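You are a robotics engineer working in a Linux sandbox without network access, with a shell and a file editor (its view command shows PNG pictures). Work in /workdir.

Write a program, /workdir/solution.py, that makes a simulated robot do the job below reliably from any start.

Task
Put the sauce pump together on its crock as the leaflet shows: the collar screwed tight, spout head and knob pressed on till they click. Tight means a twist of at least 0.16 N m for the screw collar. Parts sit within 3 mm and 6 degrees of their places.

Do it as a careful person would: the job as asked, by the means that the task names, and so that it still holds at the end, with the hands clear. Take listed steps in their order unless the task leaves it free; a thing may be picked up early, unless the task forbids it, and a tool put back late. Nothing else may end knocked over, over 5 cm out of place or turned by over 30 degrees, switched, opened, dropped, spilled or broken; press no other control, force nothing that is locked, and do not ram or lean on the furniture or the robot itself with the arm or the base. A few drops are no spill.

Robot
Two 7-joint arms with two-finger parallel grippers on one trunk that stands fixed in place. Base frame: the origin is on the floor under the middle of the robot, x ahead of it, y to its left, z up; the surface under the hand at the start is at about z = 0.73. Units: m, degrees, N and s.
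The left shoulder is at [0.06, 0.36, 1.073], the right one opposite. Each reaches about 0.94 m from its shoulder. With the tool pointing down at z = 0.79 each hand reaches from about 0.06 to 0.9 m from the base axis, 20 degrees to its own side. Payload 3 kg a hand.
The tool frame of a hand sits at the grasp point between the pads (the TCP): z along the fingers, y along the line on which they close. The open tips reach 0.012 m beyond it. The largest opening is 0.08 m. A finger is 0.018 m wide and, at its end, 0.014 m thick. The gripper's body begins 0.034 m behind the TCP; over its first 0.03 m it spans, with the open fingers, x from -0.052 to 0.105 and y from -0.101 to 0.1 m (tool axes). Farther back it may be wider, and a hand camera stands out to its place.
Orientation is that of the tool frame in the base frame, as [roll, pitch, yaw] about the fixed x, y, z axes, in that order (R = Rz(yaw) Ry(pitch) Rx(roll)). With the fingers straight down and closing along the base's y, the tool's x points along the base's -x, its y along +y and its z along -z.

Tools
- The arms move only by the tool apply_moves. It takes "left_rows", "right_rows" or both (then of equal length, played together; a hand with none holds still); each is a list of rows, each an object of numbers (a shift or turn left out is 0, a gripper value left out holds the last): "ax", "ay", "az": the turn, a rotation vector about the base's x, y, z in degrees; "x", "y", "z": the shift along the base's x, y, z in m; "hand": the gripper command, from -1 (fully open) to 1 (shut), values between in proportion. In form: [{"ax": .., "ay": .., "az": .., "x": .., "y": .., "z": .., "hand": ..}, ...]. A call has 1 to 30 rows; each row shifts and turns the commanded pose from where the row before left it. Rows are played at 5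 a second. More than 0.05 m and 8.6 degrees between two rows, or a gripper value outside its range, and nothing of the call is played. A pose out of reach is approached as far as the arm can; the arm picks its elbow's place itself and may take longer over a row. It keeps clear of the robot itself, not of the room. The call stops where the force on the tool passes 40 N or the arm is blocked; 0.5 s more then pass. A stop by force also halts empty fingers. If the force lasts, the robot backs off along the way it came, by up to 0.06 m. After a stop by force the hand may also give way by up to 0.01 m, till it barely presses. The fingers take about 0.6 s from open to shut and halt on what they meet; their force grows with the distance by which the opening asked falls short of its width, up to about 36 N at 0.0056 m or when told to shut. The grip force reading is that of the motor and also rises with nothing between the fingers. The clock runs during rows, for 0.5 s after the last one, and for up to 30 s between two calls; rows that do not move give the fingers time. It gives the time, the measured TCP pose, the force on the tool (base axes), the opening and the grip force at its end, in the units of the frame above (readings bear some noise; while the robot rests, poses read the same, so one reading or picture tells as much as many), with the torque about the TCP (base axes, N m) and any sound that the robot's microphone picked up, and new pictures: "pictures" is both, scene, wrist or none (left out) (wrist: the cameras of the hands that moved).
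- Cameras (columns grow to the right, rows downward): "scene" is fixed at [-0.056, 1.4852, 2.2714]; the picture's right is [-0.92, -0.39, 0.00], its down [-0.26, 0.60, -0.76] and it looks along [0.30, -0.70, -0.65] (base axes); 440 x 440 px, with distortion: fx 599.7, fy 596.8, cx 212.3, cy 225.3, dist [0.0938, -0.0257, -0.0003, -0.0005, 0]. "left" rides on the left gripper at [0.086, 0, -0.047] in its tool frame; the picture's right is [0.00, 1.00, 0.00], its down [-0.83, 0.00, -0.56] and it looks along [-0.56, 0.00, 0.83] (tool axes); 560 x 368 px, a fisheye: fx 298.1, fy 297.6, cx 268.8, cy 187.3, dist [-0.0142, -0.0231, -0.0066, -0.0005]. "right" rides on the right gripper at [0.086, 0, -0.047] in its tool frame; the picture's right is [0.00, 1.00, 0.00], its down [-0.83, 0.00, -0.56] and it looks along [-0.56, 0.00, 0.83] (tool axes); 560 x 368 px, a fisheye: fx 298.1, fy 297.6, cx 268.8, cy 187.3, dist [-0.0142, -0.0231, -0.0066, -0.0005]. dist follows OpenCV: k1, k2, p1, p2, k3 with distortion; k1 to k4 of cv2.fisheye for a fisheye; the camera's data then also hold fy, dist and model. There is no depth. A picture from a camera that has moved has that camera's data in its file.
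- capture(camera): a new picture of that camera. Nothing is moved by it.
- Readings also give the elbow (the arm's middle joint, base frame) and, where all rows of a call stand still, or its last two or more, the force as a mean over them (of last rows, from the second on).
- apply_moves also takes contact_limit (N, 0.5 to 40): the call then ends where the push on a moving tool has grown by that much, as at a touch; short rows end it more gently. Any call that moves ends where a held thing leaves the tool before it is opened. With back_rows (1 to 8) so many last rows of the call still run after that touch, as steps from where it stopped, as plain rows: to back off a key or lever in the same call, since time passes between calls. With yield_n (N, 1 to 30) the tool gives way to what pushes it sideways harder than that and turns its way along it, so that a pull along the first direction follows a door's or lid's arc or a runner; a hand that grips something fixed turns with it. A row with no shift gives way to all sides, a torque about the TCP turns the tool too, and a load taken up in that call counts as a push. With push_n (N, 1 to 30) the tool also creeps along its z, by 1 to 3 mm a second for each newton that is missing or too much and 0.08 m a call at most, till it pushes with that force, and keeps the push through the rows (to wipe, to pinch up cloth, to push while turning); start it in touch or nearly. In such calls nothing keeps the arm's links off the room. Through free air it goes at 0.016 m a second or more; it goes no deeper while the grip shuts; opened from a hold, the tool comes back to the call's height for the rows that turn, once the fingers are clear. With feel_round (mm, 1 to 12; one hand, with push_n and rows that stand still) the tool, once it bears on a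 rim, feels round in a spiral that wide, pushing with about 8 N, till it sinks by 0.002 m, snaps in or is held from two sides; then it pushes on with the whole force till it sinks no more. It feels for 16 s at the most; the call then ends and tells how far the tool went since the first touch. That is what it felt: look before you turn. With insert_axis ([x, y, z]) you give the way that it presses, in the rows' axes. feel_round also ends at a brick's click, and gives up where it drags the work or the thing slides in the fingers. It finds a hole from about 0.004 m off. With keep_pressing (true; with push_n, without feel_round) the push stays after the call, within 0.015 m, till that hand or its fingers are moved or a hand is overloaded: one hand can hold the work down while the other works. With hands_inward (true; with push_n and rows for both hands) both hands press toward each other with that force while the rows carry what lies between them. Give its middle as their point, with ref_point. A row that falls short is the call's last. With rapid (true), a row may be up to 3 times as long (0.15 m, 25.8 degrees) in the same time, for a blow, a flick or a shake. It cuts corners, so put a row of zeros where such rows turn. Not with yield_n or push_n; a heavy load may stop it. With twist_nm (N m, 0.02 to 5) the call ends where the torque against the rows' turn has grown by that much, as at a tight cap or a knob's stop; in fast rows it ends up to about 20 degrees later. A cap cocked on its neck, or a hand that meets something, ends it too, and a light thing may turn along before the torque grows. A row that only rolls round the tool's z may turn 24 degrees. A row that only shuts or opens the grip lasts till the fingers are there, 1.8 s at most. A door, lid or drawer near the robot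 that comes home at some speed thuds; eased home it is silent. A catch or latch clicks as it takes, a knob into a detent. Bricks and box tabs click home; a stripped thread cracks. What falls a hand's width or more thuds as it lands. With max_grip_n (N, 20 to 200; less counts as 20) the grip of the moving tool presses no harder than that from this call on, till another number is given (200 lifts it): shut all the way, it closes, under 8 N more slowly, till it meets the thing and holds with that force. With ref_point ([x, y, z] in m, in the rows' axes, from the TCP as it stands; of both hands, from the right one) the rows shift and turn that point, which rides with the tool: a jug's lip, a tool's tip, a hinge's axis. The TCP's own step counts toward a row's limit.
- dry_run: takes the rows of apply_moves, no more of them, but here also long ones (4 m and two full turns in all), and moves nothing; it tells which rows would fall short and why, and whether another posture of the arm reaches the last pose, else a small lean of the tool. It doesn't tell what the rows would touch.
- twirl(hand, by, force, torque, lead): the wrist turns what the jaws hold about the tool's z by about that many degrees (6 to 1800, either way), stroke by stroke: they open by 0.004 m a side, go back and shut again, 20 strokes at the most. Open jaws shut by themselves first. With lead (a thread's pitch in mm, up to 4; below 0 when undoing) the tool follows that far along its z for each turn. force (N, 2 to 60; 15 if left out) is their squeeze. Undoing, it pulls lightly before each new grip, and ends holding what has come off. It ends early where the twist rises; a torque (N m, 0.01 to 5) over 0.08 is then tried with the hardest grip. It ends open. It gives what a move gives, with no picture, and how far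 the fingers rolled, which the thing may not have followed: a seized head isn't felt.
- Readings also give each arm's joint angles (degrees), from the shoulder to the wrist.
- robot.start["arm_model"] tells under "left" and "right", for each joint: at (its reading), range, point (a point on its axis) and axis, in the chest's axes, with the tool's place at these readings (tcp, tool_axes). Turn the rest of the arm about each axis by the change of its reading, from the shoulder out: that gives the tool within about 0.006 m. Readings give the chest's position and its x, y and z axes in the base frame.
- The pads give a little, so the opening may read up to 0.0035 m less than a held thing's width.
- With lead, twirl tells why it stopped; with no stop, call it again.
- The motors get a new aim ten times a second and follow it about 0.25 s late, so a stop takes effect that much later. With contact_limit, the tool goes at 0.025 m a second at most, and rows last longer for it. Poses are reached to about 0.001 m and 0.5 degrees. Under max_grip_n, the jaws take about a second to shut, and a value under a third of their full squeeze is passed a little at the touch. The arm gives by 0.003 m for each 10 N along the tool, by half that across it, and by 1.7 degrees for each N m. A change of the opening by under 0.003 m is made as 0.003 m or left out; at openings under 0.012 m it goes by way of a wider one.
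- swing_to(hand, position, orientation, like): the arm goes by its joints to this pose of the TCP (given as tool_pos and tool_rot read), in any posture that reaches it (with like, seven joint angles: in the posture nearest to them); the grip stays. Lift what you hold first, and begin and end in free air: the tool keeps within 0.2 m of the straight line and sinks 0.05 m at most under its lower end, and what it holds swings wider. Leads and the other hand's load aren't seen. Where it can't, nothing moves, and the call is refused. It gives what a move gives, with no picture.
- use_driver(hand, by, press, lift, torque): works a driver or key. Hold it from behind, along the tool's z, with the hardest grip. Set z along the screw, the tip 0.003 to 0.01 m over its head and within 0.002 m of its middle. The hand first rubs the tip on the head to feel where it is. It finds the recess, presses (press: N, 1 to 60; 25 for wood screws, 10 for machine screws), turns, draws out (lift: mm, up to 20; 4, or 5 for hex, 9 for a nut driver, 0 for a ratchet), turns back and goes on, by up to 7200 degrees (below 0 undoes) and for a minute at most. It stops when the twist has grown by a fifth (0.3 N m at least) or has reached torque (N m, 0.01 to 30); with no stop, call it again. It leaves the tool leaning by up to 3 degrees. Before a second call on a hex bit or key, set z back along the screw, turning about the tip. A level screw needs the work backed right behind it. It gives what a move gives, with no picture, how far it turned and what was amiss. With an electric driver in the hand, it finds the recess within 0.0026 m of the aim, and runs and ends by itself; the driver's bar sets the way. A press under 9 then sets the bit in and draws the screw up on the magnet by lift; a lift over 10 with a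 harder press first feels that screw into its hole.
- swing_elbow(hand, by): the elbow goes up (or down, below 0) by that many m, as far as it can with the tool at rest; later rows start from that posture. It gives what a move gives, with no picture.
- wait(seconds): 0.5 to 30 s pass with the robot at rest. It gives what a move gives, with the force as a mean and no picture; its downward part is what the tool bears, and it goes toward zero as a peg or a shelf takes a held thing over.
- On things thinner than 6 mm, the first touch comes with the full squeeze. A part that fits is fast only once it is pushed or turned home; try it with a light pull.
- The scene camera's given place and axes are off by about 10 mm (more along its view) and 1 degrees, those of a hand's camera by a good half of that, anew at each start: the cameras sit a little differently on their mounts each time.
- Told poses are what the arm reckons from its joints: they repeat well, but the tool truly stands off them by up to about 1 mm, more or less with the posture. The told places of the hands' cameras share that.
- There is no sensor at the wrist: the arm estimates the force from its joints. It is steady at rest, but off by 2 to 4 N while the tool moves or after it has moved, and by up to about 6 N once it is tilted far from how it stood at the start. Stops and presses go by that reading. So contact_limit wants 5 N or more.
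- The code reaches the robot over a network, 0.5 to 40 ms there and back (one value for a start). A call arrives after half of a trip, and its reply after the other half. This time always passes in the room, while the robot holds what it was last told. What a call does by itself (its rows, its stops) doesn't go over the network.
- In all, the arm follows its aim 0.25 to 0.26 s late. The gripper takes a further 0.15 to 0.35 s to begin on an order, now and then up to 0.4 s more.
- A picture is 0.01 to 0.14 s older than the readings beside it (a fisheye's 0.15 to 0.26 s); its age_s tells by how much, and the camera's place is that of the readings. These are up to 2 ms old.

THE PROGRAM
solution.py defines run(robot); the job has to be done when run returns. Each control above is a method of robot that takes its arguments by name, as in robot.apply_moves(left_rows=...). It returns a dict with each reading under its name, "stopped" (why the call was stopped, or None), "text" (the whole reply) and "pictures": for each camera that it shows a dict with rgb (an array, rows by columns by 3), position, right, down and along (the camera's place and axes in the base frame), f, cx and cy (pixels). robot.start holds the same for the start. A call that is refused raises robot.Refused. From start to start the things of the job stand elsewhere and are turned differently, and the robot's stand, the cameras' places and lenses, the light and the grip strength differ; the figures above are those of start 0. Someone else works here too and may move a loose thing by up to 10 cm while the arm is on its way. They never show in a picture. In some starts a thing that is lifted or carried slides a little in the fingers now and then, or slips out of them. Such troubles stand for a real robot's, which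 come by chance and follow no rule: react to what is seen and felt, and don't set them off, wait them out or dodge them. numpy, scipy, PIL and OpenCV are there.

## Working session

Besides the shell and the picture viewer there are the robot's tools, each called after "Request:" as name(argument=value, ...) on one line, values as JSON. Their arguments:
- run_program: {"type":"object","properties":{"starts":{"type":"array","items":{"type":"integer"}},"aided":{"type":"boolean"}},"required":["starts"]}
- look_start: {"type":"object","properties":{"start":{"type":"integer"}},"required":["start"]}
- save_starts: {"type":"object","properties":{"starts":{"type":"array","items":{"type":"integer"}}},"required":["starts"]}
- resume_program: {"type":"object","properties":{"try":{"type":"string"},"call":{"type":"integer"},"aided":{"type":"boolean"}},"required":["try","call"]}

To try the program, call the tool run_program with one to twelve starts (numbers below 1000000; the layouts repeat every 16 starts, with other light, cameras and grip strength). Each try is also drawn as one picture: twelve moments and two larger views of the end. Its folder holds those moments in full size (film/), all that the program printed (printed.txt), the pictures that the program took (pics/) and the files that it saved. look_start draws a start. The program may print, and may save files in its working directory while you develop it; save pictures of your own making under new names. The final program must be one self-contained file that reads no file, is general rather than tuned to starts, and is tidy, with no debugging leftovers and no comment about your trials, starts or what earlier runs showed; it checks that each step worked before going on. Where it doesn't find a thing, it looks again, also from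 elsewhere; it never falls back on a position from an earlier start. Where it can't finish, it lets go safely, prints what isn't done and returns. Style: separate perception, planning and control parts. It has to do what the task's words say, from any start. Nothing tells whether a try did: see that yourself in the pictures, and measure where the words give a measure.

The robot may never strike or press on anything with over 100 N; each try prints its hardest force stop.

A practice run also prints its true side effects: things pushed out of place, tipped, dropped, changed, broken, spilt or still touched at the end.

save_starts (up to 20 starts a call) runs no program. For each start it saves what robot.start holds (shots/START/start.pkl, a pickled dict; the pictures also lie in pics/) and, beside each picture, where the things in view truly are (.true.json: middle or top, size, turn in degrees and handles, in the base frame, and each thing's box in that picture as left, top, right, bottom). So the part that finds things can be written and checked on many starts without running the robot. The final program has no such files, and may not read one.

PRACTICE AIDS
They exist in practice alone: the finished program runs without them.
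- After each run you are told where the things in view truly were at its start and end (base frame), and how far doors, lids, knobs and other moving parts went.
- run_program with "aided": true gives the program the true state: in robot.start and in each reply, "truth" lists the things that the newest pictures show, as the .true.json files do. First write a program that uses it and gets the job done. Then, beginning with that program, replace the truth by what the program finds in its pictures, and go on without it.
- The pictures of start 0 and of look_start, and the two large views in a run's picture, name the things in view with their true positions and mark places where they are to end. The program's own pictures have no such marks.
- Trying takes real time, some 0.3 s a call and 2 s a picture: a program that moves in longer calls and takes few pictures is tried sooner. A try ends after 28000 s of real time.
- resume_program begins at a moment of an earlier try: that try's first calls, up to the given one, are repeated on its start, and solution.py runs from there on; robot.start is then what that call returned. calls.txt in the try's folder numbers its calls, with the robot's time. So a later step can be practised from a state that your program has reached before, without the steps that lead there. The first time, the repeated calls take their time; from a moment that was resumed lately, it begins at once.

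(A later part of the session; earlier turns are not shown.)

```bash
cd /workdir; ls; cat build.sh; wc -l src/*.py; cat src/a_head.py src/b_shapes.py
```

```text
__pycache__
build.sh
dev
pics
runs
shots
solution.py
src
start0
view
#!/bin/bash
# usage: build.sh dev|final
cd /workdir
if [ "$1" = final ]; then cat src/[a-x]_*.py | grep -v '# DEV$' > solution.py; else cat src/[a-y]_*.py > solution.py; fi
python -m py_compile solution.py && wc -l solution.py
   39 src/a_head.py
  219 src/b_shapes.py
  269 src/c_perc.py
  324 src/d_find.py
  389 src/e_plan.py
  467 src/f_ctrl.py
   65 src/y_dev.py
 1772 total
"""Puts the sauce pump together on its crock.

The file has four parts: the shapes of the pump's parts, perception (finding and measuring them in
the wrist pictures), planning (grasps that are in reach and clear of other things) and control
(arm motions and the assembly steps). Units are metres, degrees and newtons, in the base frame.
"""
import copy
import itertools
from dataclasses import dataclass, field, replace

import cv2
import numpy as np
from scipy import ndimage
from scipy.spatial.transform import Rotation

TABLE = 0.73
UP = np.array([0.0, 0.0, 1.0])


def turn(axis, degrees):
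    return Rotation.from_euler(axis, degrees, degrees=True).as_matrix()


def unit(v):
    return v / (np.linalg.norm(v, axis=-1, keepdims=True) + 1e-12)


def first(option):
    return option[0]


def heading(v):
    return float(np.degrees(np.arctan2(v[1], v[0])))


def wrap(degrees):
    return (degrees + 180.0) % 360.0 - 180.0


# ======================================================================================
# Shapes of the parts, each in its own frame: z along its axis, from its underside
# ======================================================================================

@dataclass(frozen=True)
class Shape:
    """A body of revolution, with an optional dome or spout (along x)."""
    name: str
    tubes: tuple = ()       # (inner radius, outer radius, bottom, top)
    dome: tuple = None      # ellipsoid: (radius, height of the middle, half height)
    spout: tuple = None     # (radius, (x, z) of the root, (x, z) of the bend)
    tint: tuple = (-0.08, 0.14)     # range of how much redder than the table it looks
    play: float = 0.001     # how far off the middle of the part below it can sit in the pump
    fallen: tuple = None    # on its side: (lean from upright, height of its underside's middle)
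    marks: tuple = None     # (points, tangents) of edges that stand in for the outline

    @property
    def hull(self):
        """Cylinders (radius, bottom, top) that together enclose the body of revolution."""
        pieces = [tube[1:] for tube in self.tubes]
        if self.dome:
            radius, middle, half = self.dome
            pieces.append((radius, middle - half, middle + half))
        return pieces

    @property
    def radius(self):
        return max(piece[0] for piece in self.hull)

    @property
    def height(self):
        return max(piece[2] for piece in self.hull)

    def hides(self, eye, points, skin=0.0004):
        """Tells for each point whether the tubes lie between it and the eye."""
        ray = eye - points
        a = ray[:, 0] ** 2 + ray[:, 1] ** 2 + 1e-12
        b = points[:, 0] * ray[:, 0] + points[:, 1] * ray[:, 1]
        c = points[:, 0] ** 2 + points[:, 1] ** 2
        rise = np.where(np.abs(ray[:, 2]) < 1e-9, 1e-9, ray[:, 2])
        hidden = np.zeros(len(points), bool)
        for inner, outer, bottom, top in self.tubes:
            t0, t1 = (bottom + skin - points[:, 2]) / rise, (top - skin - points[:, 2]) / rise
            square = b * b - a * (c - (outer - skin) ** 2)
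            root = np.sqrt(np.maximum(square, 0.0))
            enter = np.maximum(np.maximum(np.minimum(t0, t1), (-b - root) / a), 0.0)
            leave = np.minimum(np.minimum(np.maximum(t0, t1), (-b + root) / a), 1.0)
            widest = np.maximum(c + enter * (2 * b + a * enter), c + leave * (2 * b + a * leave))
            hidden |= (square > 0) & (leave > enter) & ((inner == 0) | (widest > (inner + skin) ** 2))
        return hidden

    def outline(self, eye, step, round_only=False):
        """Points and tangents of the edges seen from the eye, about a step apart."""
        if self.marks:
            self.__dict__['_ids'] = np.zeros(len(self.marks[0]), int)  # DEV
            return self.marks
        curves = []
        for inner, outer, bottom, top in self.tubes:
            rims = [(outer, bottom), (outer, top)] + [(inner, bottom), (inner, top)] * (inner > 0)
            curves += [_circle(z * UP, np.diag([r, r, 0.0])[:2], step) for r, z in rims if self._is_rim(r, z)]
            curves += _flanks(bottom * UP, top * UP, outer, eye, step)
        if self.dome:
            curves.append(_dome_edge(*self.dome, eye, step))
        if self.spout and not round_only:
            radius, root, bend = self.spout
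            curves += _flanks(np.insert(root, 1, 0.0), np.insert(bend, 1, 0.0), radius, eye, step)
        self.__dict__['_ids'] = np.concatenate([np.full(len(c[0]), i) for i, c in enumerate(curves)])  # DEV
        points, tangents = (np.concatenate(column) for column in zip(*curves))
        seen = ~self.hides(eye, points)
        self.__dict__['_ids'] = self._ids[seen]  # DEV
        return points[seen], tangents[seen]

    def _is_rim(self, r, z, near=0.0003):
        """Tells whether the profile has an outward corner at this radius and height."""
        if self.dome and abs(z - self.dome[1]) < near:
            return False
        corners = itertools.product((r - near, r + near), (z - near, z + near))
        return sum(any(a < x < b and c < y < d for a, b, c, d in self.tubes) for x, y in corners) == 1


def _circle(centre, axes, step):
    count = int(np.clip(2 * np.pi * np.linalg.norm(axes[0]) / step, 8, 120))
    angle = np.linspace(0, 2 * np.pi, count, endpoint=False)
    cos, sin = np.cos(angle)[:, None], np.sin(angle)[:, None]
    return centre + cos * axes[0] + sin * axes[1], unit(cos * axes[1] - sin * axes[0])


def ring(middle, radius, normal):
    first = unit(np.cross(normal, [0.6, 0.64, 0.48]))
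    return _circle(middle, radius * np.array([first, np.cross(normal, first)]), 0.004)[0]


def _flanks(start, end, radius, eye, step):
    """The two straight silhouette lines of a cylinder."""
    along = unit(end - start)
    across = eye - start - along * np.dot(eye - start, along)
    distance = max(np.linalg.norm(across), 1e-6)
    seen_length = np.linalg.norm(end - start) * distance / np.linalg.norm(eye - (start + end) / 2)
    count = int(round(seen_length / step)) if distance > 1.2 * radius else 0
    cos = min(radius / distance, 1.0)
    spine = start + (end - start) * ((np.arange(count) + 0.5) / max(count, 1))[:, None]
    front, side = across / distance, np.cross(along, across / distance)
    return [(spine + radius * (cos * front + sign * np.sqrt(1 - cos ** 2) * side), np.tile(along, (count, 1)))
            for sign in (-1, 1)]


def _dome_edge(radius, middle, half, eye, step):
    scale = np.array([radius, radius, half])
    sight = (eye - middle * UP) / scale
    distance = np.linalg.norm(sight)
    first = unit(np.cross(sight, UP + 1e-4))
    axes = np.array([first, np.cross(sight / distance, first)]) * np.sqrt(1 - distance ** -2) * scale
    return _circle(middle * UP + sight / distance ** 2 * scale, axes, step)


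CROCK = Shape("crock", tubes=((0.047, 0.053, 0.008, 0.105), (0.0, 0.053, 0.0045, 0.008)), tint=(0.08, 0.35))
LID = Shape("lid", tubes=((0.017, 0.0538, 0.0082, 0.0092), (0.017, 0.020, 0.0092, 0.0275),
                          (0.043, 0.0455, 0.0, 0.0082)), play=0.0017)
BARREL = Shape("barrel", tubes=((0.0136, 0.016, 0.001, 0.1118), (0.0136, 0.0195, 0.1118, 0.113),
                                (0.0136, 0.016, 0.113, 0.127)), tint=(-0.04, 0.20), fallen=(88.2, 0.016))
BALL = Shape("ball", dome=(0.009, 0.009, 0.009))
SPRING = Shape("spring", tubes=((0.0108, 0.0125, 0.0, 0.060),), fallen=(90.0, 0.0125))
PLUNGER = Shape("plunger", tubes=((0.0, 0.0125, 0.0015, 0.015), (0.0, 0.006, 0.015, 0.076),
                                  (0.0, 0.0044, 0.076, 0.088)), play=0.0014, fallen=(96.5, 0.0145))
COLLAR = Shape("collar", tubes=((0.0063, 0.0247, 0.0013, 0.0348),), play=0.0007)
HEAD = Shape("spout head", tubes=((0.0, 0.017, 0.0, 0.026), (0.0, 0.0045, 0.026, 0.034)),
             spout=(0.0045, (0.019, 0.021), (0.078, 0.015)))
KNOB = Shape("knob", tubes=((0.0, 0.0195, 0.0, 0.014),), dome=(0.0195, 0.014, 0.006), tint=(0.15, 0.80))
SHAPES = (COLLAR, KNOB, BARREL, LID, HEAD, PLUNGER, SPRING, BALL)    # the most distinct first


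@dataclass(eq=False)
class Body:
    """A part at a pose."""
    shape: Shape
    pos: np.ndarray
    rot: np.ndarray = field(default_factory=lambda: np.eye(3))

    @property
    def axis(self):
        return self.rot[:, 2]

    @property
    def lean(self):
        return float(np.degrees(np.arccos(np.clip(self.axis[2], -1.0, 1.0))))

    @property
    def lies(self):
        return self.lean > 60

    @property
    def middle(self):
        return self.at(self.shape.height / 2)

    @property
    def top(self):
        return max(max(start[2], end[2]) + radius * np.hypot(*unit(end - start)[:2])
                   for start, end, radius in self.cylinders())

    @property
    def heading(self):
        """Where the spout points, or the top end of a part that lies."""
        return heading(self.axis if self.lies else self.rot[:, 0])

    def at(self, height):
        return self.pos + height * self.axis

    def local(self, points):
        return (points - self.pos) @ self.rot

    def outline(self, eye, step, round_only=False):
        points, tangents = self.shape.outline(self.local(eye), step, round_only)
        return self.pos + points @ self.rot.T, tangents @ self.rot.T

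    def hides(self, eye, points):
        return self.shape.hides(self.local(eye), self.local(points))

    def shifted(self, shift):
        return Body(self.shape, self.pos + shift, self.rot)

    def spun(self, degrees):
        return self.turned(turn("z", degrees), self.middle)

    def turned(self, rotation, pivot):
        return Body(self.shape, pivot + rotation @ (self.pos - pivot), rotation @ self.rot)

    def cylinders(self):
        """Cylinders (start, end, radius) that together enclose the body."""
        pieces = [(self.at(bottom), self.at(top), radius) for radius, bottom, top in self.shape.hull]
        if self.shape.spout:
            radius, root, bend = self.shape.spout
            ends = [self.pos + self.rot @ [x, 0.0, z] for x, z in (root, np.add(bend, [radius, 0.0]))]
            pieces.append((*ends, radius))
        return pieces

    def contains(self, points, margin):
        inside = np.zeros(points.shape[:-1], bool)
        for start, end, radius in self.cylinders():
            length, offsets = np.linalg.norm(end - start), points - (start + end) / 2
            along = offsets @ (end - start) / length
            inside |= (np.abs(along) < length / 2 + margin) & ((offsets ** 2).sum(-1) - along ** 2 < (radius + margin) ** 2)
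        return inside

    def beads(self):
        """Discs (middle, radius, normal) strung along the axis and the spout, to stand in for the volume."""
        return [(middle, radius, unit(end - start)) for start, end, radius in self.cylinders()
                for middle in np.linspace(start, end, 2 + int(np.linalg.norm(end - start) / 0.004))]

    def surface(self):
        """Points on the body's outside, a few millimetres apart."""
        return np.concatenate([ring(*bead) for bead in self.beads()])


def on_table(shape, place, degrees=0.0, lying=False):
    """A part that stands or lies with its middle over a place."""
    lean, lift = shape.fallen if lying else (0.0, 0.0)
    body = Body(shape, (TABLE + lift) * UP, turn("ZY", [degrees, lean]))
    return body.shifted((place - body.middle) * [1, 1, 0])
```

```bash
cd /workdir; cat src/c_perc.py
```

```text
# ======================================================================================
# Perception
# ======================================================================================

PAD_MIDDLE = np.array([0.0, 0.0, 0.005])


def finger_boxes(opening):
    """The two fingers as boxes ((x0, x1), (y0, y1), (z0, z1)) in the tool frame."""
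    half = opening / 2
    sizes = ((0.009, 0.015, -0.010, 0.012), (0.010, 0.022, -0.020, -0.010), (0.011, 0.027, -0.034, -0.020))
    return [((-x, x), (sign * half, sign * (half + thick)), (z0, z1))
            for sign in (-1, 1) for x, thick, z0, z1 in sizes]


@dataclass
class Mount:
    """How a wrist camera truly sits: shift and turn (radians) from its told place, in its own axes."""
    error: np.ndarray = field(default_factory=lambda: np.zeros(6))
    spread: np.ndarray = field(default_factory=lambda: np.array([0.005] * 3 + [0.015] * 3))
    table_hue: np.ndarray = None


class View:
    """One wrist picture, with its camera and the edge field that the shapes are matched against."""

    def __init__(self, picture, mount, tool_pos, tool_rot, opening, load=None):
        self.mount, self.tool_pos, self.tool_rot, self.opening, self.load = mount, tool_pos, tool_rot, opening, load
        self.told_eye = np.array(picture["position"], float)
        self.told_axes = Rotation.from_matrix([picture[k] for k in ("right", "down", "along")]).as_matrix()
        self.focal = np.array([picture["f"], picture["fy"]], np.float32)
        self.centre = np.array([picture["cx"], picture["cy"]], np.float32)
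        self.lens = [float(k) for k in picture["dist"]]
        self.rgb = cv2.GaussianBlur(np.asarray(picture["rgb"], np.float32), (0, 0), 0.8)
        self.tone = np.sqrt(self.rgb + 4)
        red, green, blue = np.log(cv2.GaussianBlur(self.rgb, (0, 0), 0.8) + 8).transpose(2, 0, 1)
        self.hue = np.dstack([green - (red + blue) / 2, red - blue])
        gx, gy = (cv2.Scharr(self.tone, -1, *order) / 32 for order in ((1, 0), (0, 1)))
        xx, yy, xy = (cv2.GaussianBlur(p.sum(2), (0, 0), 0.6) for p in (gx * gx, gy * gy, gx * gy))
        self.faint = max(0.10, 2.5 * float(np.sqrt(np.percentile(xx + yy, 30))))
        self.directions = np.dstack([xx - yy, 2 * xy]) / (xx + yy + self.faint ** 2)[..., None]
        self.update()

    def update(self):
        """Takes over the mount's present calibration."""
        self.eye = self.told_eye + self.mount.error[:3] @ self.told_axes
        self.axes = Rotation.from_rotvec(self.mount.error[3:]).as_matrix().T @ self.told_axes
        rows, columns = np.indices(self.rgb.shape[:2])
        usable = (np.hypot(columns - self.centre[0], rows - self.centre[1]) < 280) & (rows < 335)
        usable = np.pad(usable[2:-2, 2:-2], 2).astype(np.uint8)
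        margin = 0.001 + self.mount.spread[:3].max()
        for box in finger_boxes(self.opening):
            corners = itertools.product(*[(min(side) - margin, max(side) + margin) for side in box])
            self.blank(usable, self.tool_pos + np.array(list(corners)) @ self.tool_rot.T)
        self.usable = usable * cv2.erode(self.clear_of([self.load] if self.load else []), np.ones((5, 5)))

    def blank(self, mask, points):
        cv2.fillConvexPoly(mask, cv2.convexHull(np.round(self.project(points)).astype(np.int32)), 0)

    def clear_of(self, bodies):
        """A mask of the pixels that none of the bodies covers."""
        mask = np.ones(self.rgb.shape[:2], np.uint8)
        for start, end, radius in itertools.chain.from_iterable(body.cylinders() for body in bodies):
            self.blank(mask, np.vstack([ring(middle, radius, unit(end - start)) for middle in np.linspace(start, end, 4)]))
        return mask

    def project(self, points):
        q = (points - self.eye.astype(points.dtype)) @ self.axes.T.astype(points.dtype)
        r = np.hypot(q[..., 0], q[..., 1]) + 1e-9
        angle = np.minimum(np.arctan2(r, q[..., 2]), 1.3)
        a2, (k1, k2, k3, k4) = angle * angle, self.lens
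        scale = angle * (1 + a2 * (k1 + a2 * (k2 + a2 * (k3 + a2 * k4)))) / r
        return q[..., :2] * scale[..., None] * self.focal + self.centre

    def rays(self, pixels):
        flat = cv2.fisheye.undistortPoints(((pixels - self.centre) / self.focal)[None], np.eye(3), np.array(self.lens))[0]
        return unit(np.insert(flat, 2, 1.0, axis=1)) @ self.axes

    def unmasked(self):
        """The same view with the fingers and what they hold left in."""
        view = copy.copy(self)
        view.usable = np.pad(np.ones_like(self.usable)[2:-2, 2:-2], 2)
        return view

    def slopes(self, points, normals):
        """How many pixels each point moves along its normal for a metre along each of the base's axes."""
        pixels = self.project(points)
        return np.stack([((self.project(points + 1e-5 * e) - pixels) * normals).sum(1) / 1e-5 for e in np.eye(3)], 1)

    def edges_of(self, body, pixels_apart, round_only=False, hiders=()):
        """The body's visible edge points, with their pixels and their normals in the picture."""
        step = pixels_apart * np.linalg.norm(body.middle - self.eye) / self.focal[0]
        points, tangents = body.outline(self.eye, step, round_only)
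        self._ids = body.shape._ids  # DEV
        for other in hiders:
            if other is not body:
                seen = ~other.hides(self.eye, points)
                points, tangents = points[seen], tangents[seen]
                self._ids = self._ids[seen]  # DEV
        pixels = self.project(points)
        along = unit(self.project(points + 1e-4 * tangents) - pixels)
        return points, pixels, along[:, ::-1] * [1, -1]

    def field(self, covered=()):
        """Edge directions and a weight for each pixel, without those that the given bodies cover."""
        usable = self.usable * self.clear_of(covered)
        return np.dstack([self.directions, np.ones_like(usable)]) * usable[..., None]


def sample(image, pixels, mode=cv2.INTER_LINEAR):
    """The image's values at an array of pixels with two leading dimensions; zero outside."""
    return cv2.remap(image, np.ascontiguousarray(pixels, np.float32), None, mode)


def votes(body, views, fields, shifts, pixels_apart=3, round_only=False, hiders=()):
    """Per view and shift of the body: the edge points that the picture bears out, and those it can judge."""
    agreeing, judged = np.zeros((2, len(views), len(shifts)))
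    for i, (view, edge_field) in enumerate(zip(views, fields)):
        points, _, normals = view.edges_of(body, pixels_apart, round_only, hiders)
        if len(points):
            seen = sample(edge_field, view.project((points + shifts[:, None]).astype(np.float32)))
            agreeing[i] = seen[..., 0] @ (normals[:, 0] ** 2 - normals[:, 1] ** 2)
            agreeing[i] += seen[..., 1] @ (2 * normals.prod(1))
            judged[i] = 0.92 * seen[..., 2].sum(1) + 0.08 * len(points)
    return agreeing, judged


def match(body, views, fields=None, shifts=np.zeros((1, 3)), **options):
    """For each shift of the body, how well its edges agree with the pictures (0 to 1)."""
    agreeing, judged = votes(body, views, fields or [view.field() for view in views], shifts, **options)
    return agreeing.sum(0) / (judged.sum(0) + 1)


def scan(body, views, fields, area, slack=0.0, round_only=False, cell=0.003, tile=20):
    """Tries the body all over an area ((x0, x1), (y0, y1)); gives the best places with their scores."""
    body = body.shifted(-body.middle * [1, 1, 0])
    xs, ys = (np.arange(low, high, cell) for low, high in area)
    agreeing, judged = np.zeros((2, len(views), len(xs), len(ys)))
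    for i, j in itertools.product(range(0, len(xs), tile), range(0, len(ys), tile)):
        grid = np.stack(np.meshgrid(xs[i:i + tile], ys[j:j + tile], 0.0, indexing="ij"), -1)[:, :, 0]
        middle = grid.mean((0, 1))
        counts = votes(body.shifted(middle), views, fields, grid.reshape(-1, 3) - middle, 6, round_only)
        for total, count in zip((agreeing, judged), counts):
            total[:, i:i + tile, j:j + tile] = count.reshape(len(views), *grid.shape[:2])
    if slack:
        width = 1 + 2 * round(slack / cell)
        agreeing = ndimage.uniform_filter(ndimage.maximum_filter(agreeing, (1, width, width)), (1, width, width))
    score = agreeing.sum(0) / (judged.sum(0) + 1)
    peaks = np.argwhere(score == ndimage.maximum_filter(score, 7))
    peaks = sorted(peaks, key=lambda peak: -score[tuple(peak)])[:6]
    return [(score[i, j], body.shifted([xs[i], ys[j], 0.0])) for i, j in peaks]


def edge_offsets(view, body, reach, hiders):
    """Searches across the body's edges for the picture's; gives the points, normals and offsets found."""
    points, pixels, normals = view.edges_of(body, 3, hiders=hiders)
    if not len(points):
        return points, normals, np.zeros(0), 0
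    steps = np.arange(-reach - 0.5, reach + 0.6, 0.25)
    lines = pixels[:, None] + steps[:, None] * normals[:, None]
    across, along = 0.6 * normals[:, None], 0.6 * normals[:, None, ::-1] * [1, -1]

    def change(offset):
        ahead, behind = (sample(view.tone, lines + s * offset, cv2.INTER_CUBIC) for s in (1, -1))
        return np.linalg.norm(ahead - behind, axis=2) / 1.2

    slope, skew = change(across), change(along)
    before, here, after = slope[:, :-2], slope[:, 1:-1], slope[:, 2:]
    merit = (here >= before) * (here > after) * (here > view.faint) * (here > 1.5 * skew[:, 1:-1])
    merit = merit * np.sqrt(here) * np.exp(-0.7 * (steps[1:-1] / reach) ** 2)
    pick = (np.arange(len(points)), merit.argmax(1))
    bend = before[pick] - 2 * here[pick] + after[pick] - 1e-9
    offsets = steps[1:-1][pick[1]] + 0.125 * (before[pick] - after[pick]) / bend
    judged = sample(view.usable, lines, cv2.INTER_NEAREST).min(1) > 0
    found = judged & (merit[pick] > 0)
    view._ids = view._ids[found]  # DEV
    return points[found], normals[found], offsets[found], judged.sum()


def quality(body, views, hiders=()):
    """The share of the body's visible edges that lie sharply on edges of the pictures."""
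    results = [edge_offsets(view, body, 2, hiders) for view in views]
    return sum(np.exp(-(r[2] / 1.1) ** 2).sum() for r in results) / (sum(r[3] for r in results) + 10)


def warmth(body, views, hiders=()):
    """How much redder than the table the body looks."""
    values = []
    for view in views:
        points = np.array([middle for middle, _, _ in body.beads()])
        points = points[~np.any([other.hides(view.eye, points) for other in hiders if other is not body]
                                + [np.zeros(len(points), bool)], 0)]
        if len(points):
            pixels = view.project(points)[None]
            seen = sample(view.usable, pixels, cv2.INTER_NEAREST) > 0
            values.extend(sample(view.hue, pixels)[seen][:, 1] - view.mount.table_hue[1])
    return float(np.median(values)) if values else 0.0


@dataclass
class Unknown:
    """A body to be fitted, with how far it may shift and turn (radians) along the given axes."""
    body: Body
    spread: np.ndarray
    axes: np.ndarray = field(default_factory=lambda: np.eye(3))
    pivot: np.ndarray = None


def resting(body, lift=0.0003):
    """A body that may slide and spin on its support."""
    spin = 0.3 if body.shape.spout or body.lies else 1e-4
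    return Unknown(body, np.array([0.02, 0.02, lift, 1e-4, 1e-4, spin]))


def fit(unknowns, views, reaches, hiders=(), calibrate=False):
    """Moves the bodies, and on request the cameras' mounts, till the edges lie on the pictures'."""
    mounts = list({id(view.mount): view.mount for view in views}.values()) if calibrate else []
    spread = np.concatenate([u.spread for u in unknowns] + [m.spread for m in mounts])
    hiders = [u.body for u in unknowns] + list(hiders)
    pivots = [u.body.pos.copy() if u.pivot is None else u.pivot.copy() for u in unknowns]
    moved = np.zeros(len(spread))
    for reach in reaches:
        blocks, offsets = [], []
        for view, (i, unknown) in itertools.product(views, enumerate(unknowns)):
            points, normals, found, _ = edge_offsets(view, unknown.body, reach, hiders)
            slope = view.slopes(points, normals)
            block = np.zeros((len(points), len(spread)))
            block[:, 6 * i:6 * i + 6] = np.hstack([slope @ unknown.axes,
                                                   np.cross(points - pivots[i], slope) @ unknown.axes])
            for j, mount in enumerate(mounts, len(unknowns)):
                if mount is view.mount:
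                    block[:, 6 * j:6 * j + 6] = -np.hstack([slope @ view.axes.T,
                                                            np.cross(points - view.eye, slope) @ view.axes.T])
            blocks.append(block)
            offsets.append(found)
        jacobian, offsets = np.vstack(blocks), np.concatenate(offsets)
        step = np.zeros(len(spread))
        for _ in range(4):
            weight = 0.5 / (1 + ((offsets - jacobian @ step) / max(0.5, reach / 3)) ** 2)
            information = (jacobian.T * weight) @ jacobian + np.diag(spread ** -2)
            step = np.linalg.solve(information, (jacobian.T * weight) @ offsets - moved / spread ** 2)
        moved += step
        for unknown, pivot, change in zip(unknowns, pivots, step.reshape(-1, 6)):
            shift, rotation = unknown.axes @ change[:3], Rotation.from_rotvec(unknown.axes @ change[3:]).as_matrix()
            after = unknown.body.turned(rotation, pivot).shifted(shift)
            unknown.body.pos, unknown.body.rot = after.pos, after.rot
            pivot += shift
        for mount, change in zip(mounts, step.reshape(-1, 6)[len(unknowns):]):
            mount.error = mount.error + change
        for view in views if calibrate else ():
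            view.update()
    return np.sqrt(np.diag(np.linalg.inv(information))).reshape(-1, 6)


def table_grid(area, cell):
    return np.stack(np.meshgrid(*(np.arange(low, high, cell) for low, high in area), TABLE, indexing="ij"), -1)[:, :, 0]


def learn_table_hue(mount, views):
    """The table's colour as this camera sees it: the commonest in the middle of the work area."""
    grid, hues = table_grid(((0.5, 0.8), (-0.22, 0.22)), 0.006), []
    for view in views:
        if view.mount is mount:
            pixels = view.project(grid)
            fair = (sample(view.usable, pixels, cv2.INTER_NEAREST) > 0) & (sample(view.rgb, pixels).max(2) < 248)
            hues.append(sample(view.hue, pixels)[fair])
    mount.table_hue = np.median(np.vstack(hues), 0)
```

```bash
cd /workdir; cat src/d_find.py
```

```text
WORK_AREA = ((0.42, 0.94), (-0.44, 0.44))
WIDE_AREA = ((0.34, 1.00), (-0.56, 0.56))
CONE = Shape("cone", tubes=((0.017, 0.020, 0.015, 0.027), (0.053, 0.055, 0.0, 0.001)))
PRESENT, CERTAIN = 0.40, 0.47


def likeness(body, views, others=()):
    """How much the pictures look like this body at this pose: about 0.3 where it isn't, 0.7 where it is."""
    low, high = body.shape.tint
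    tint = warmth(body, views, others)
    off_colour = max(low - tint, tint - high, 0.0)
    return (match(body, views, hiders=others)[0] + quality(body, views, others)) / 2 - 1.5 * off_colour


def columns(bodies):
    """Upright columns (x, y, radius, top) that stand on the table and together cover the bodies."""
    tops = {}
    for middle, radius, normal in itertools.chain.from_iterable(body.beads() for body in bodies):
        key = (round(middle[0], 3), round(middle[1], 3), radius)
        tops[key] = max(tops.get(key, 0.0), middle[2] + radius * np.hypot(*normal[:2]))
    return np.array([key + (top,) for key, top in tops.items()]).reshape(-1, 4)


def gap(points, solids):
    """How far each point is from the nearest of the columns; below zero inside."""
    aside = np.hypot(points[:, :1] - solids[:, 0], points[:, 1:2] - solids[:, 1]) - solids[:, 2]
    above = points[:, 2:] - solids[:, 3]
    outside = np.hypot(np.maximum(aside, 0.0), np.maximum(above, 0.0))
    return (outside + np.minimum(np.maximum(aside, above), 0.0)).min(1, initial=1.0)


def find_part(shape, views, others, area, lying=False):
    """The likeliest pose of a part that stands or lies on the table, with its likeness."""
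    fields, solids = [view.field(others) for view in views], columns(others)
    peaks = [peak for degrees in (range(0, 180, 5) if lying else [0])
             for peak in scan(on_table(shape, UP, degrees, lying), views, fields, area, round_only=True)]
    peaks = [body for _, body in sorted(peaks, key=lambda peak: -peak[0])[:12]]
    found = [(0.0, None)]
    if lying and shape is SPRING:    # alike at both ends: the one nearer to the robot counts as its top
        peaks = [body.spun(180 * (body.axis[0] > 0)) for body in peaks]
    elif lying:
        peaks += [body.spun(180) for body in peaks]
    for body in peaks:
        if shape.spout:
            body = max((body.spun(a) for a in range(0, 360, 5)),
                       key=lambda spun: match(spun, views, fields, pixels_apart=6)[0])
        if lying:
            body = body.shifted(best_shift(body, views, others, 0.015, 0.002))
        fit([resting(body)], views, (3, 2, 1.5), others)
        score = likeness(body, views, others)
        if shape is LID and measure_resting(Body(CONE, body.pos), views, others)[0] > score:
            continue
        if gap(body.middle[None], solids)[0] > 0.005:
            found.append((score, body))
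    trace("cands", shape.name, lying, [round(float(s), 2) for s, _ in sorted(found, key=lambda f: -f[0])[:3]])  # DEV
    return max(found, key=lambda candidate: candidate[0])


def best_shift(body, views, hiders, radius, cell=0.0015):
    """The level shift within a radius that brings the body's edges best onto the pictures'."""
    steps = np.arange(-radius, radius + cell / 2, cell)
    shifts = np.array([[x, y, 0.0] for x in steps for y in steps])
    score = match(body, views, None, shifts, pixels_apart=5, hiders=hiders)
    return shifts[np.argmax(score - 0.03 * np.linalg.norm(shifts, axis=1) / radius)]


def measure_resting(body, views, others):
    """A closer measurement of a part on the table that is about where it was, with its likeness."""
    body = body.shifted(best_shift(body, views, others, 0.009))
    fit([resting(body, 0.0005)], views, (4, 3, 2, 1.5), others)
    return likeness(body, views, others), body


def portrait(body, view):
    """The held part's edges just where this picture shows them, laid onto its surface."""
    view = view.unmasked()
    area = np.zeros_like(view.usable)
    cv2.fillConvexPoly(area, cv2.convexHull(np.round(view.project(body.surface())).astype(np.int32)), 1)
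    grey = view.tone.mean(2)
    gx, gy = ((cv2.Scharr(grey, -1, *order) * 10).astype(np.int16) for order in ((1, 0), (0, 1)))
    ridges = cv2.Canny(gx, gy, 400 * view.faint, 600 * view.faint, L2gradient=True) > 0
    rows, columns = np.nonzero(ridges & (cv2.dilate(area, np.ones((7, 7))) * view.usable > 0))
    rows, columns = (index[::1 + len(index) // 900] for index in (rows, columns))
    rays = view.rays(np.stack([columns, rows], 1).astype(float))
    steps = view.eye + np.arange(0.04, 0.23, 0.001)[:, None, None] * rays
    hits, near = body.contains(steps, 0.0006), (steps - view.tool_pos) @ view.tool_rot
    fingers = np.any([np.all((near > np.min(box, 1) - 0.0005) & (near < np.max(box, 1) + 0.0005), -1)
                      for box in finger_boxes(view.opening + 0.003)], 0)
    first = (hits | fingers).argmax(0), np.arange(len(rays))
    angle = np.arctan2(*view.directions[rows, columns].T[::-1]) / 2
    tangents = np.stack([-np.sin(angle), np.cos(angle)], 1) @ view.axes[:2]
    marks = body.local(steps[first][hits[first]]), (tangents @ body.rot)[hits[first]]
    points, normals, offsets, _ = edge_offsets(view, replace(body, shape=replace(body.shape, marks=marks)), 1, ())
    slopes = view.slopes(points, normals)
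    points = points + slopes * (offsets / (slopes ** 2).sum(1))[:, None]
    return replace(body.shape, marks=(body.local(points), unit(np.cross(slopes, points - view.eye)) @ body.rot))


def measure_held(body, looks, view):
    """Measures a part between the fingers, which may have slid or swung there, with the share of edges found."""
    view = view.unmasked()
    pads, edge_field = view.tool_pos + view.tool_rot @ PAD_MIDDLE, [view.field()]
    slides = np.array([[x, 0.0, z] for x in np.arange(-10, 11) for z in np.arange(-6, 21)]) / 1000
    tries = [(1.0, replace(body, shape=looks))]
    for swing in range(-30, 31, 2) if looks.tubes else [0]:
        swung = tries[0][1].turned(view.tool_rot @ turn("y", swing) @ view.tool_rot.T, pads)
        score = match(swung, [view], edge_field, slides @ view.tool_rot.T)
        score -= 5 * np.linalg.norm(slides, axis=1) + 0.003 * abs(swing)
        tries.append((score.max(), swung.shifted(view.tool_rot @ slides[score.argmax()])))
    results = []
    spread = [0.0005, 0.0002, 0.001, 0.002, 0.02, 0.03 if looks.spout else 1e-4]
    for _, found in sorted(tries, key=lambda attempt: -attempt[0])[:5]:
        found = found.shifted(0.0)
        fit([Unknown(found, np.array(spread), view.tool_rot, pads)], [view], (2, 1.5, 1.5))
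        score = quality(found, [view])
        results.append((score - 10 * np.linalg.norm(found.pos - body.pos), score, replace(found, shape=body.shape)))
    return max(results, key=lambda result: result[0])[1:]


def find_label(crock, views, hiders, half_width=47.5):
    """The heading of the crock's dark label, and how clearly its side edges were seen."""
    angles = np.arange(0, 360, 0.5)
    normals = np.stack([np.cos(np.radians(angles)), np.sin(np.radians(angles)), 0 * angles], 1)
    heights = np.array([0.040, 0.044, 0.055, 0.072, 0.074, 0.026, 0.030, 0.084, 0.090])
    wall = crock.pos + (CROCK.radius + 0.0005) * normals + heights[:, None, None] * UP
    dark, steps, weights = np.zeros((3, len(angles)))
    for view in views:
        pixels = view.project(wall)
        seen = sample(view.usable, pixels, cv2.INTER_NEAREST) > 0
        for other in hiders:
            seen &= ~other.hides(view.eye, wall.reshape(-1, 3)).reshape(seen.shape)
        facing = (unit(view.eye - wall[2]) * normals).sum(1)
        weight = np.clip(facing - 0.15, 0.0, 0.3) / 0.3 * ndimage.minimum_filter1d(seen.all(0), 9, mode="wrap")
        light = np.log(sample(view.rgb, pixels).mean(2) + 8)
        darkness = np.clip(light[5:].mean(0) - light[:5].mean(0), -0.2, 1.2)
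        dark += weight * darkness
        steps += weight * 8 * ndimage.gaussian_filter1d(darkness, 3, order=1, mode="wrap")
        weights += weight
    half = int(2 * half_width)
    cover = ndimage.uniform_filter1d((dark - 0.3 * weights) / (weights + 0.2), 2 * half + 1, mode="wrap")
    steps = steps / np.maximum(weights, 1.0)
    edges = np.roll(steps, half) - np.roll(steps, -half)
    near = np.abs(wrap(angles - angles[cover.argmax()])) < 15
    best = np.argmax(np.where(near, edges, -np.inf))
    return float(wrap(angles[best])), float(edges[best])


def gleam(barrel, view, height, radius):
    """How clearly a bright ring, or a spot at radius zero, shows down the barrel, as the spring and the ball make."""
    angles, radii = np.linspace(0, 2 * np.pi, 48, endpoint=False), radius + np.linspace(-1, 1, 11) * (0.002 if radius else 0.007)
    spokes = radii[:, None, None] * np.stack([np.cos(angles), np.sin(angles), 0 * angles], 1)
    light, scores = np.log(view.rgb.mean(2) + 8), []
    for shift in itertools.product(np.linspace(-0.0015, 0.0015, 7), np.linspace(-0.0015, 0.0015, 7), [0.0]):
        profile = sample(light, view.project(barrel.pos * [1, 1, 0] + (TABLE + height) * UP + shift + spokes))
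        ridge = profile[4:7].max(0) - np.maximum(profile[:4].min(0), profile[7:].min(0))
        scores.append(np.median(ridge))
    return max(scores)


class Clutter:
    """Where the table isn't bare, apart from the pump's parts. Such things are taken to be low at
    their edges and to rise inward, like the leaflets."""
    AREA, CELL, EDGE_HEIGHT = ((0.30, 1.16), (-0.62, 0.62)), 0.004, 0.035

    def __init__(self, views, bodies):
        grid = table_grid(self.AREA, self.CELL)
        free = np.all([self.sees_through(views, bodies, grid + lift * UP) for lift in (0.0, 0.025)], 0)
        free = ndimage.binary_opening(free, iterations=2)
        free |= (gap(grid.reshape(-1, 3), columns(bodies)) < 0.016).reshape(free.shape)
        free |= ~ndimage.binary_opening(~free)
        self.room = ndimage.distance_transform_edt(free) * self.CELL
        free |= (np.cumsum(free, 0) == 0) & free.any(0)
        self.edge = (ndimage.distance_transform_edt(free) - ndimage.distance_transform_edt(~free)) * self.CELL

    @staticmethod
    def sees_through(views, bodies, grid):
        """Tells for each point whether bare table shows there in a fair share of the pictures."""
        bare, seen = np.zeros((2,) + grid.shape[:2])
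        for view in views:
            pixels, light = view.project(grid), view.rgb.mean(2)
            visible = sample(view.field(bodies)[..., 2], pixels, cv2.INTER_NEAREST) > 0
            visible &= unit(view.eye - grid)[..., 2] > 0.45
            green = (np.abs(sample(view.hue, pixels) - view.mount.table_hue) < [0.04, 0.08]).all(2)
            bare += visible & green & (sample(light, pixels) > 0.4 * np.median(light))
            seen += visible
        return bare >= np.maximum(1, 0.4 * seen)

    def lookup(self, values, points):
        cells = (points[:, :2] - [low for low, _ in self.AREA]) / self.CELL
        return ndimage.map_coordinates(values, cells.T, order=1, mode="nearest")

    def nearness(self, points):
        """How far the low points keep from the things, and how deep any point may lie in them."""
        edge, height = self.lookup(self.edge, points), points[:, 2] - TABLE
        depth = np.minimum(self.EDGE_HEIGHT - 1.5 * edge, 0.28) - height
        return edge[height < self.EDGE_HEIGHT].min(initial=1.0), depth[edge < 0].max(initial=0.0)


class Scene:
    """What is known of the table: the pump so far (crock first), the loose parts and the clutter."""

    def __init__(self):
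        self.pump, self.loose, self.clutter = [], {}, None
        self.label, self.calibrated = 0.0, False

    def bodies(self, without=None):
        return [body for body in self.pump + list(self.loose.values()) if body.shape is not without]

    def fitted(self, shape):
        return next(body for body in self.pump if body.shape is shape)

    def has(self, shape):
        return any(body.shape is shape for body in self.pump)

    def whole_pump(self):
        """The round parts of the pump so far as one body."""
        crock = self.pump[0]
        tubes = [(inner, outer, bottom + body.pos[2] - crock.pos[2], top + body.pos[2] - crock.pos[2])
                 for body in self.pump for inner, outer, bottom, top in body.shape.tubes]
        return Body(Shape("pump", tubes=tuple(tubes), tint=(-1.0, 1.0)), crock.pos)

    def calibrate(self, views, bodies, reaches):
        fit([resting(body) for body in bodies], views, reaches, calibrate=True)

    def first_calibration(self, views):
        """Finds the two most distinct parts with the cameras as told, and corrects the mounts by them."""
        mounts, landmarks = {id(view.mount): view.mount for view in views}.values(), []
        for mount in mounts:
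            mount.error, mount.spread = Mount().error, Mount().spread
        for view in views:
            view.update()
        for shape in (CROCK, COLLAR):
            fields = [view.field(landmarks) for view in views]
            landmarks.append(scan(Body(shape, TABLE * UP), views, fields, WORK_AREA, slack=0.009)[0][1])
        self.calibrate(views, landmarks, (12, 10, 8, 6, 4, 3, 2))
        self.pump = landmarks[:1]
        for mount in mounts:
            mount.spread = np.array([0.001] * 3 + [0.004] * 3)
            learn_table_hue(mount, views)
        for view in views:
            view.update()

    def take_stock(self, views, shapes, area, handled=None):
        """Finds the pump and the given loose parts anew in pictures of the whole table; tells if it found all."""
        self.loose = {}
        if not self.calibrated:
            self.first_calibration(views)
        pump_found = self.find_pump(views) > PRESENT
        for shape in (shape for shape in SHAPES if shape in shapes):
            score, body = find_part(shape, views, self.bodies(), area)
            if shape.fallen and self.calibrated and (score < CERTAIN or shape is handled):
                fallen = find_part(shape, views, self.bodies(), area, lying=True)
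                score, body = fallen if fallen[0] > score else (score, body)
            if score > PRESENT:
                self.loose[shape] = body
                if not self.calibrated:
                    self.calibrate(views, self.bodies(), (4, 3, 2, 1.5))
        self.clutter = Clutter(views, self.bodies())
        self.label = find_label(self.pump[0], views, self.loose.values())[0]
        complete = pump_found and len(self.loose) == len(shapes)
        self.calibrated |= complete
        return complete

    def find_pump(self, views):
        """Searches the work area for the pump and measures it; tells its likeness."""
        whole = self.whole_pump()
        _, found = scan(whole, views, [view.field() for view in views], WORK_AREA)[0]
        self.pump = [body.shifted(found.pos - whole.pos) for body in self.pump]
        return self.measure_pump(views)

    def measure_pump(self, views):
        """Measures the pump, which is about where it was, each part from the one below; tells its likeness."""
        hiders, whole = list(self.loose.values()), self.whole_pump()
        whole = whole.shifted(best_shift(whole, views, hiders, 0.009))
        fit([resting(whole, 0.0005)], views, (4, 3), hiders)
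        score = likeness(whole, views, hiders)
        if score > PRESENT:
            self.pump = [body.shifted((whole.pos - body.pos) * [1, 1, 0]) for body in self.pump]
            for i, body in enumerate(self.pump):
                shift = self.off_centre(body, views, hiders + self.pump[:i] + self.pump[i + 1:])
                self.pump[i:] = [upper.shifted(shift) for upper in self.pump[i:]]
        return score

    @staticmethod
    def off_centre(body, views, hiders):
        """How far a part of the pump sits off the middle, within its play; also measures a spout's heading."""
        found = body.shifted(best_shift(body, views, hiders, body.shape.play, body.shape.play / 3))
        spread = [0.0005, 0.0005, 0.0002, 1e-4, 1e-4, 0.1 if body.shape.spout else 1e-4]
        fit([Unknown(found, np.array(spread))], views, (3, 2, 1.5) if body.shape.spout else (1.5, 1.5), hiders)
        shift, body.rot = (found.pos - body.pos) * [1, 1, 0], found.rot
        return unit(shift) * min(np.linalg.norm(shift), body.shape.play)

    def measure_height(self, views):
        """Measures how high the pump's newest part sits, taking it to be centred; also tells its likeness."""
        body, others = self.pump[-1], self.bodies(without=self.pump[-1].shape)
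        lifts = np.arange(-0.012, 0.0121, 0.0005)[:, None] * UP
        score = match(body, views, None, lifts, hiders=others) - 5 * np.abs(lifts[:, 2])
        found = body.shifted(lifts[score.argmax()])
        fit([Unknown(found, np.array([0.0005, 0.0005, 0.003, 1e-4, 1e-4, 1e-4]))], views, (2, 1.5), others)
        return found.pos[2], likeness(found, views, others)

    def measure_spout(self, views):
        """Measures the heading of the spout on the pump."""
        head, others, fields = self.fitted(HEAD), self.bodies(without=HEAD), [view.field() for view in views]
        found = max((head.spun(degrees) for degrees in range(0, 360, 3)),
                    key=lambda spun: match(spun, views, fields, pixels_apart=5, hiders=others)[0])
        fit([Unknown(found, np.array([0.0005, 0.0005, 0.0005, 1e-4, 1e-4, 0.1]))], views, (3, 2, 1.5), others)
        head.rot = found.rot
        return head.heading

    def note_fitted(self, body, views, leeway):
        """Adds a part to the pump if the pictures show it there, at about its height; tells whether they do."""
        before, self.pump = self.pump, self.pump + [body]
        if self.measure_pump(views) > PRESENT:
            if body.shape.spout:
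                self.measure_spout(views)
            height, score = self.measure_height(views)
            compare(f"  seated {score:.2f} dz {(height - body.pos[2]) * 1000:.1f}", self.pump[-1])  # DEV
            if score > CERTAIN and abs(height - body.pos[2]) < leeway:
                return True
        self.pump = before
        return False
```

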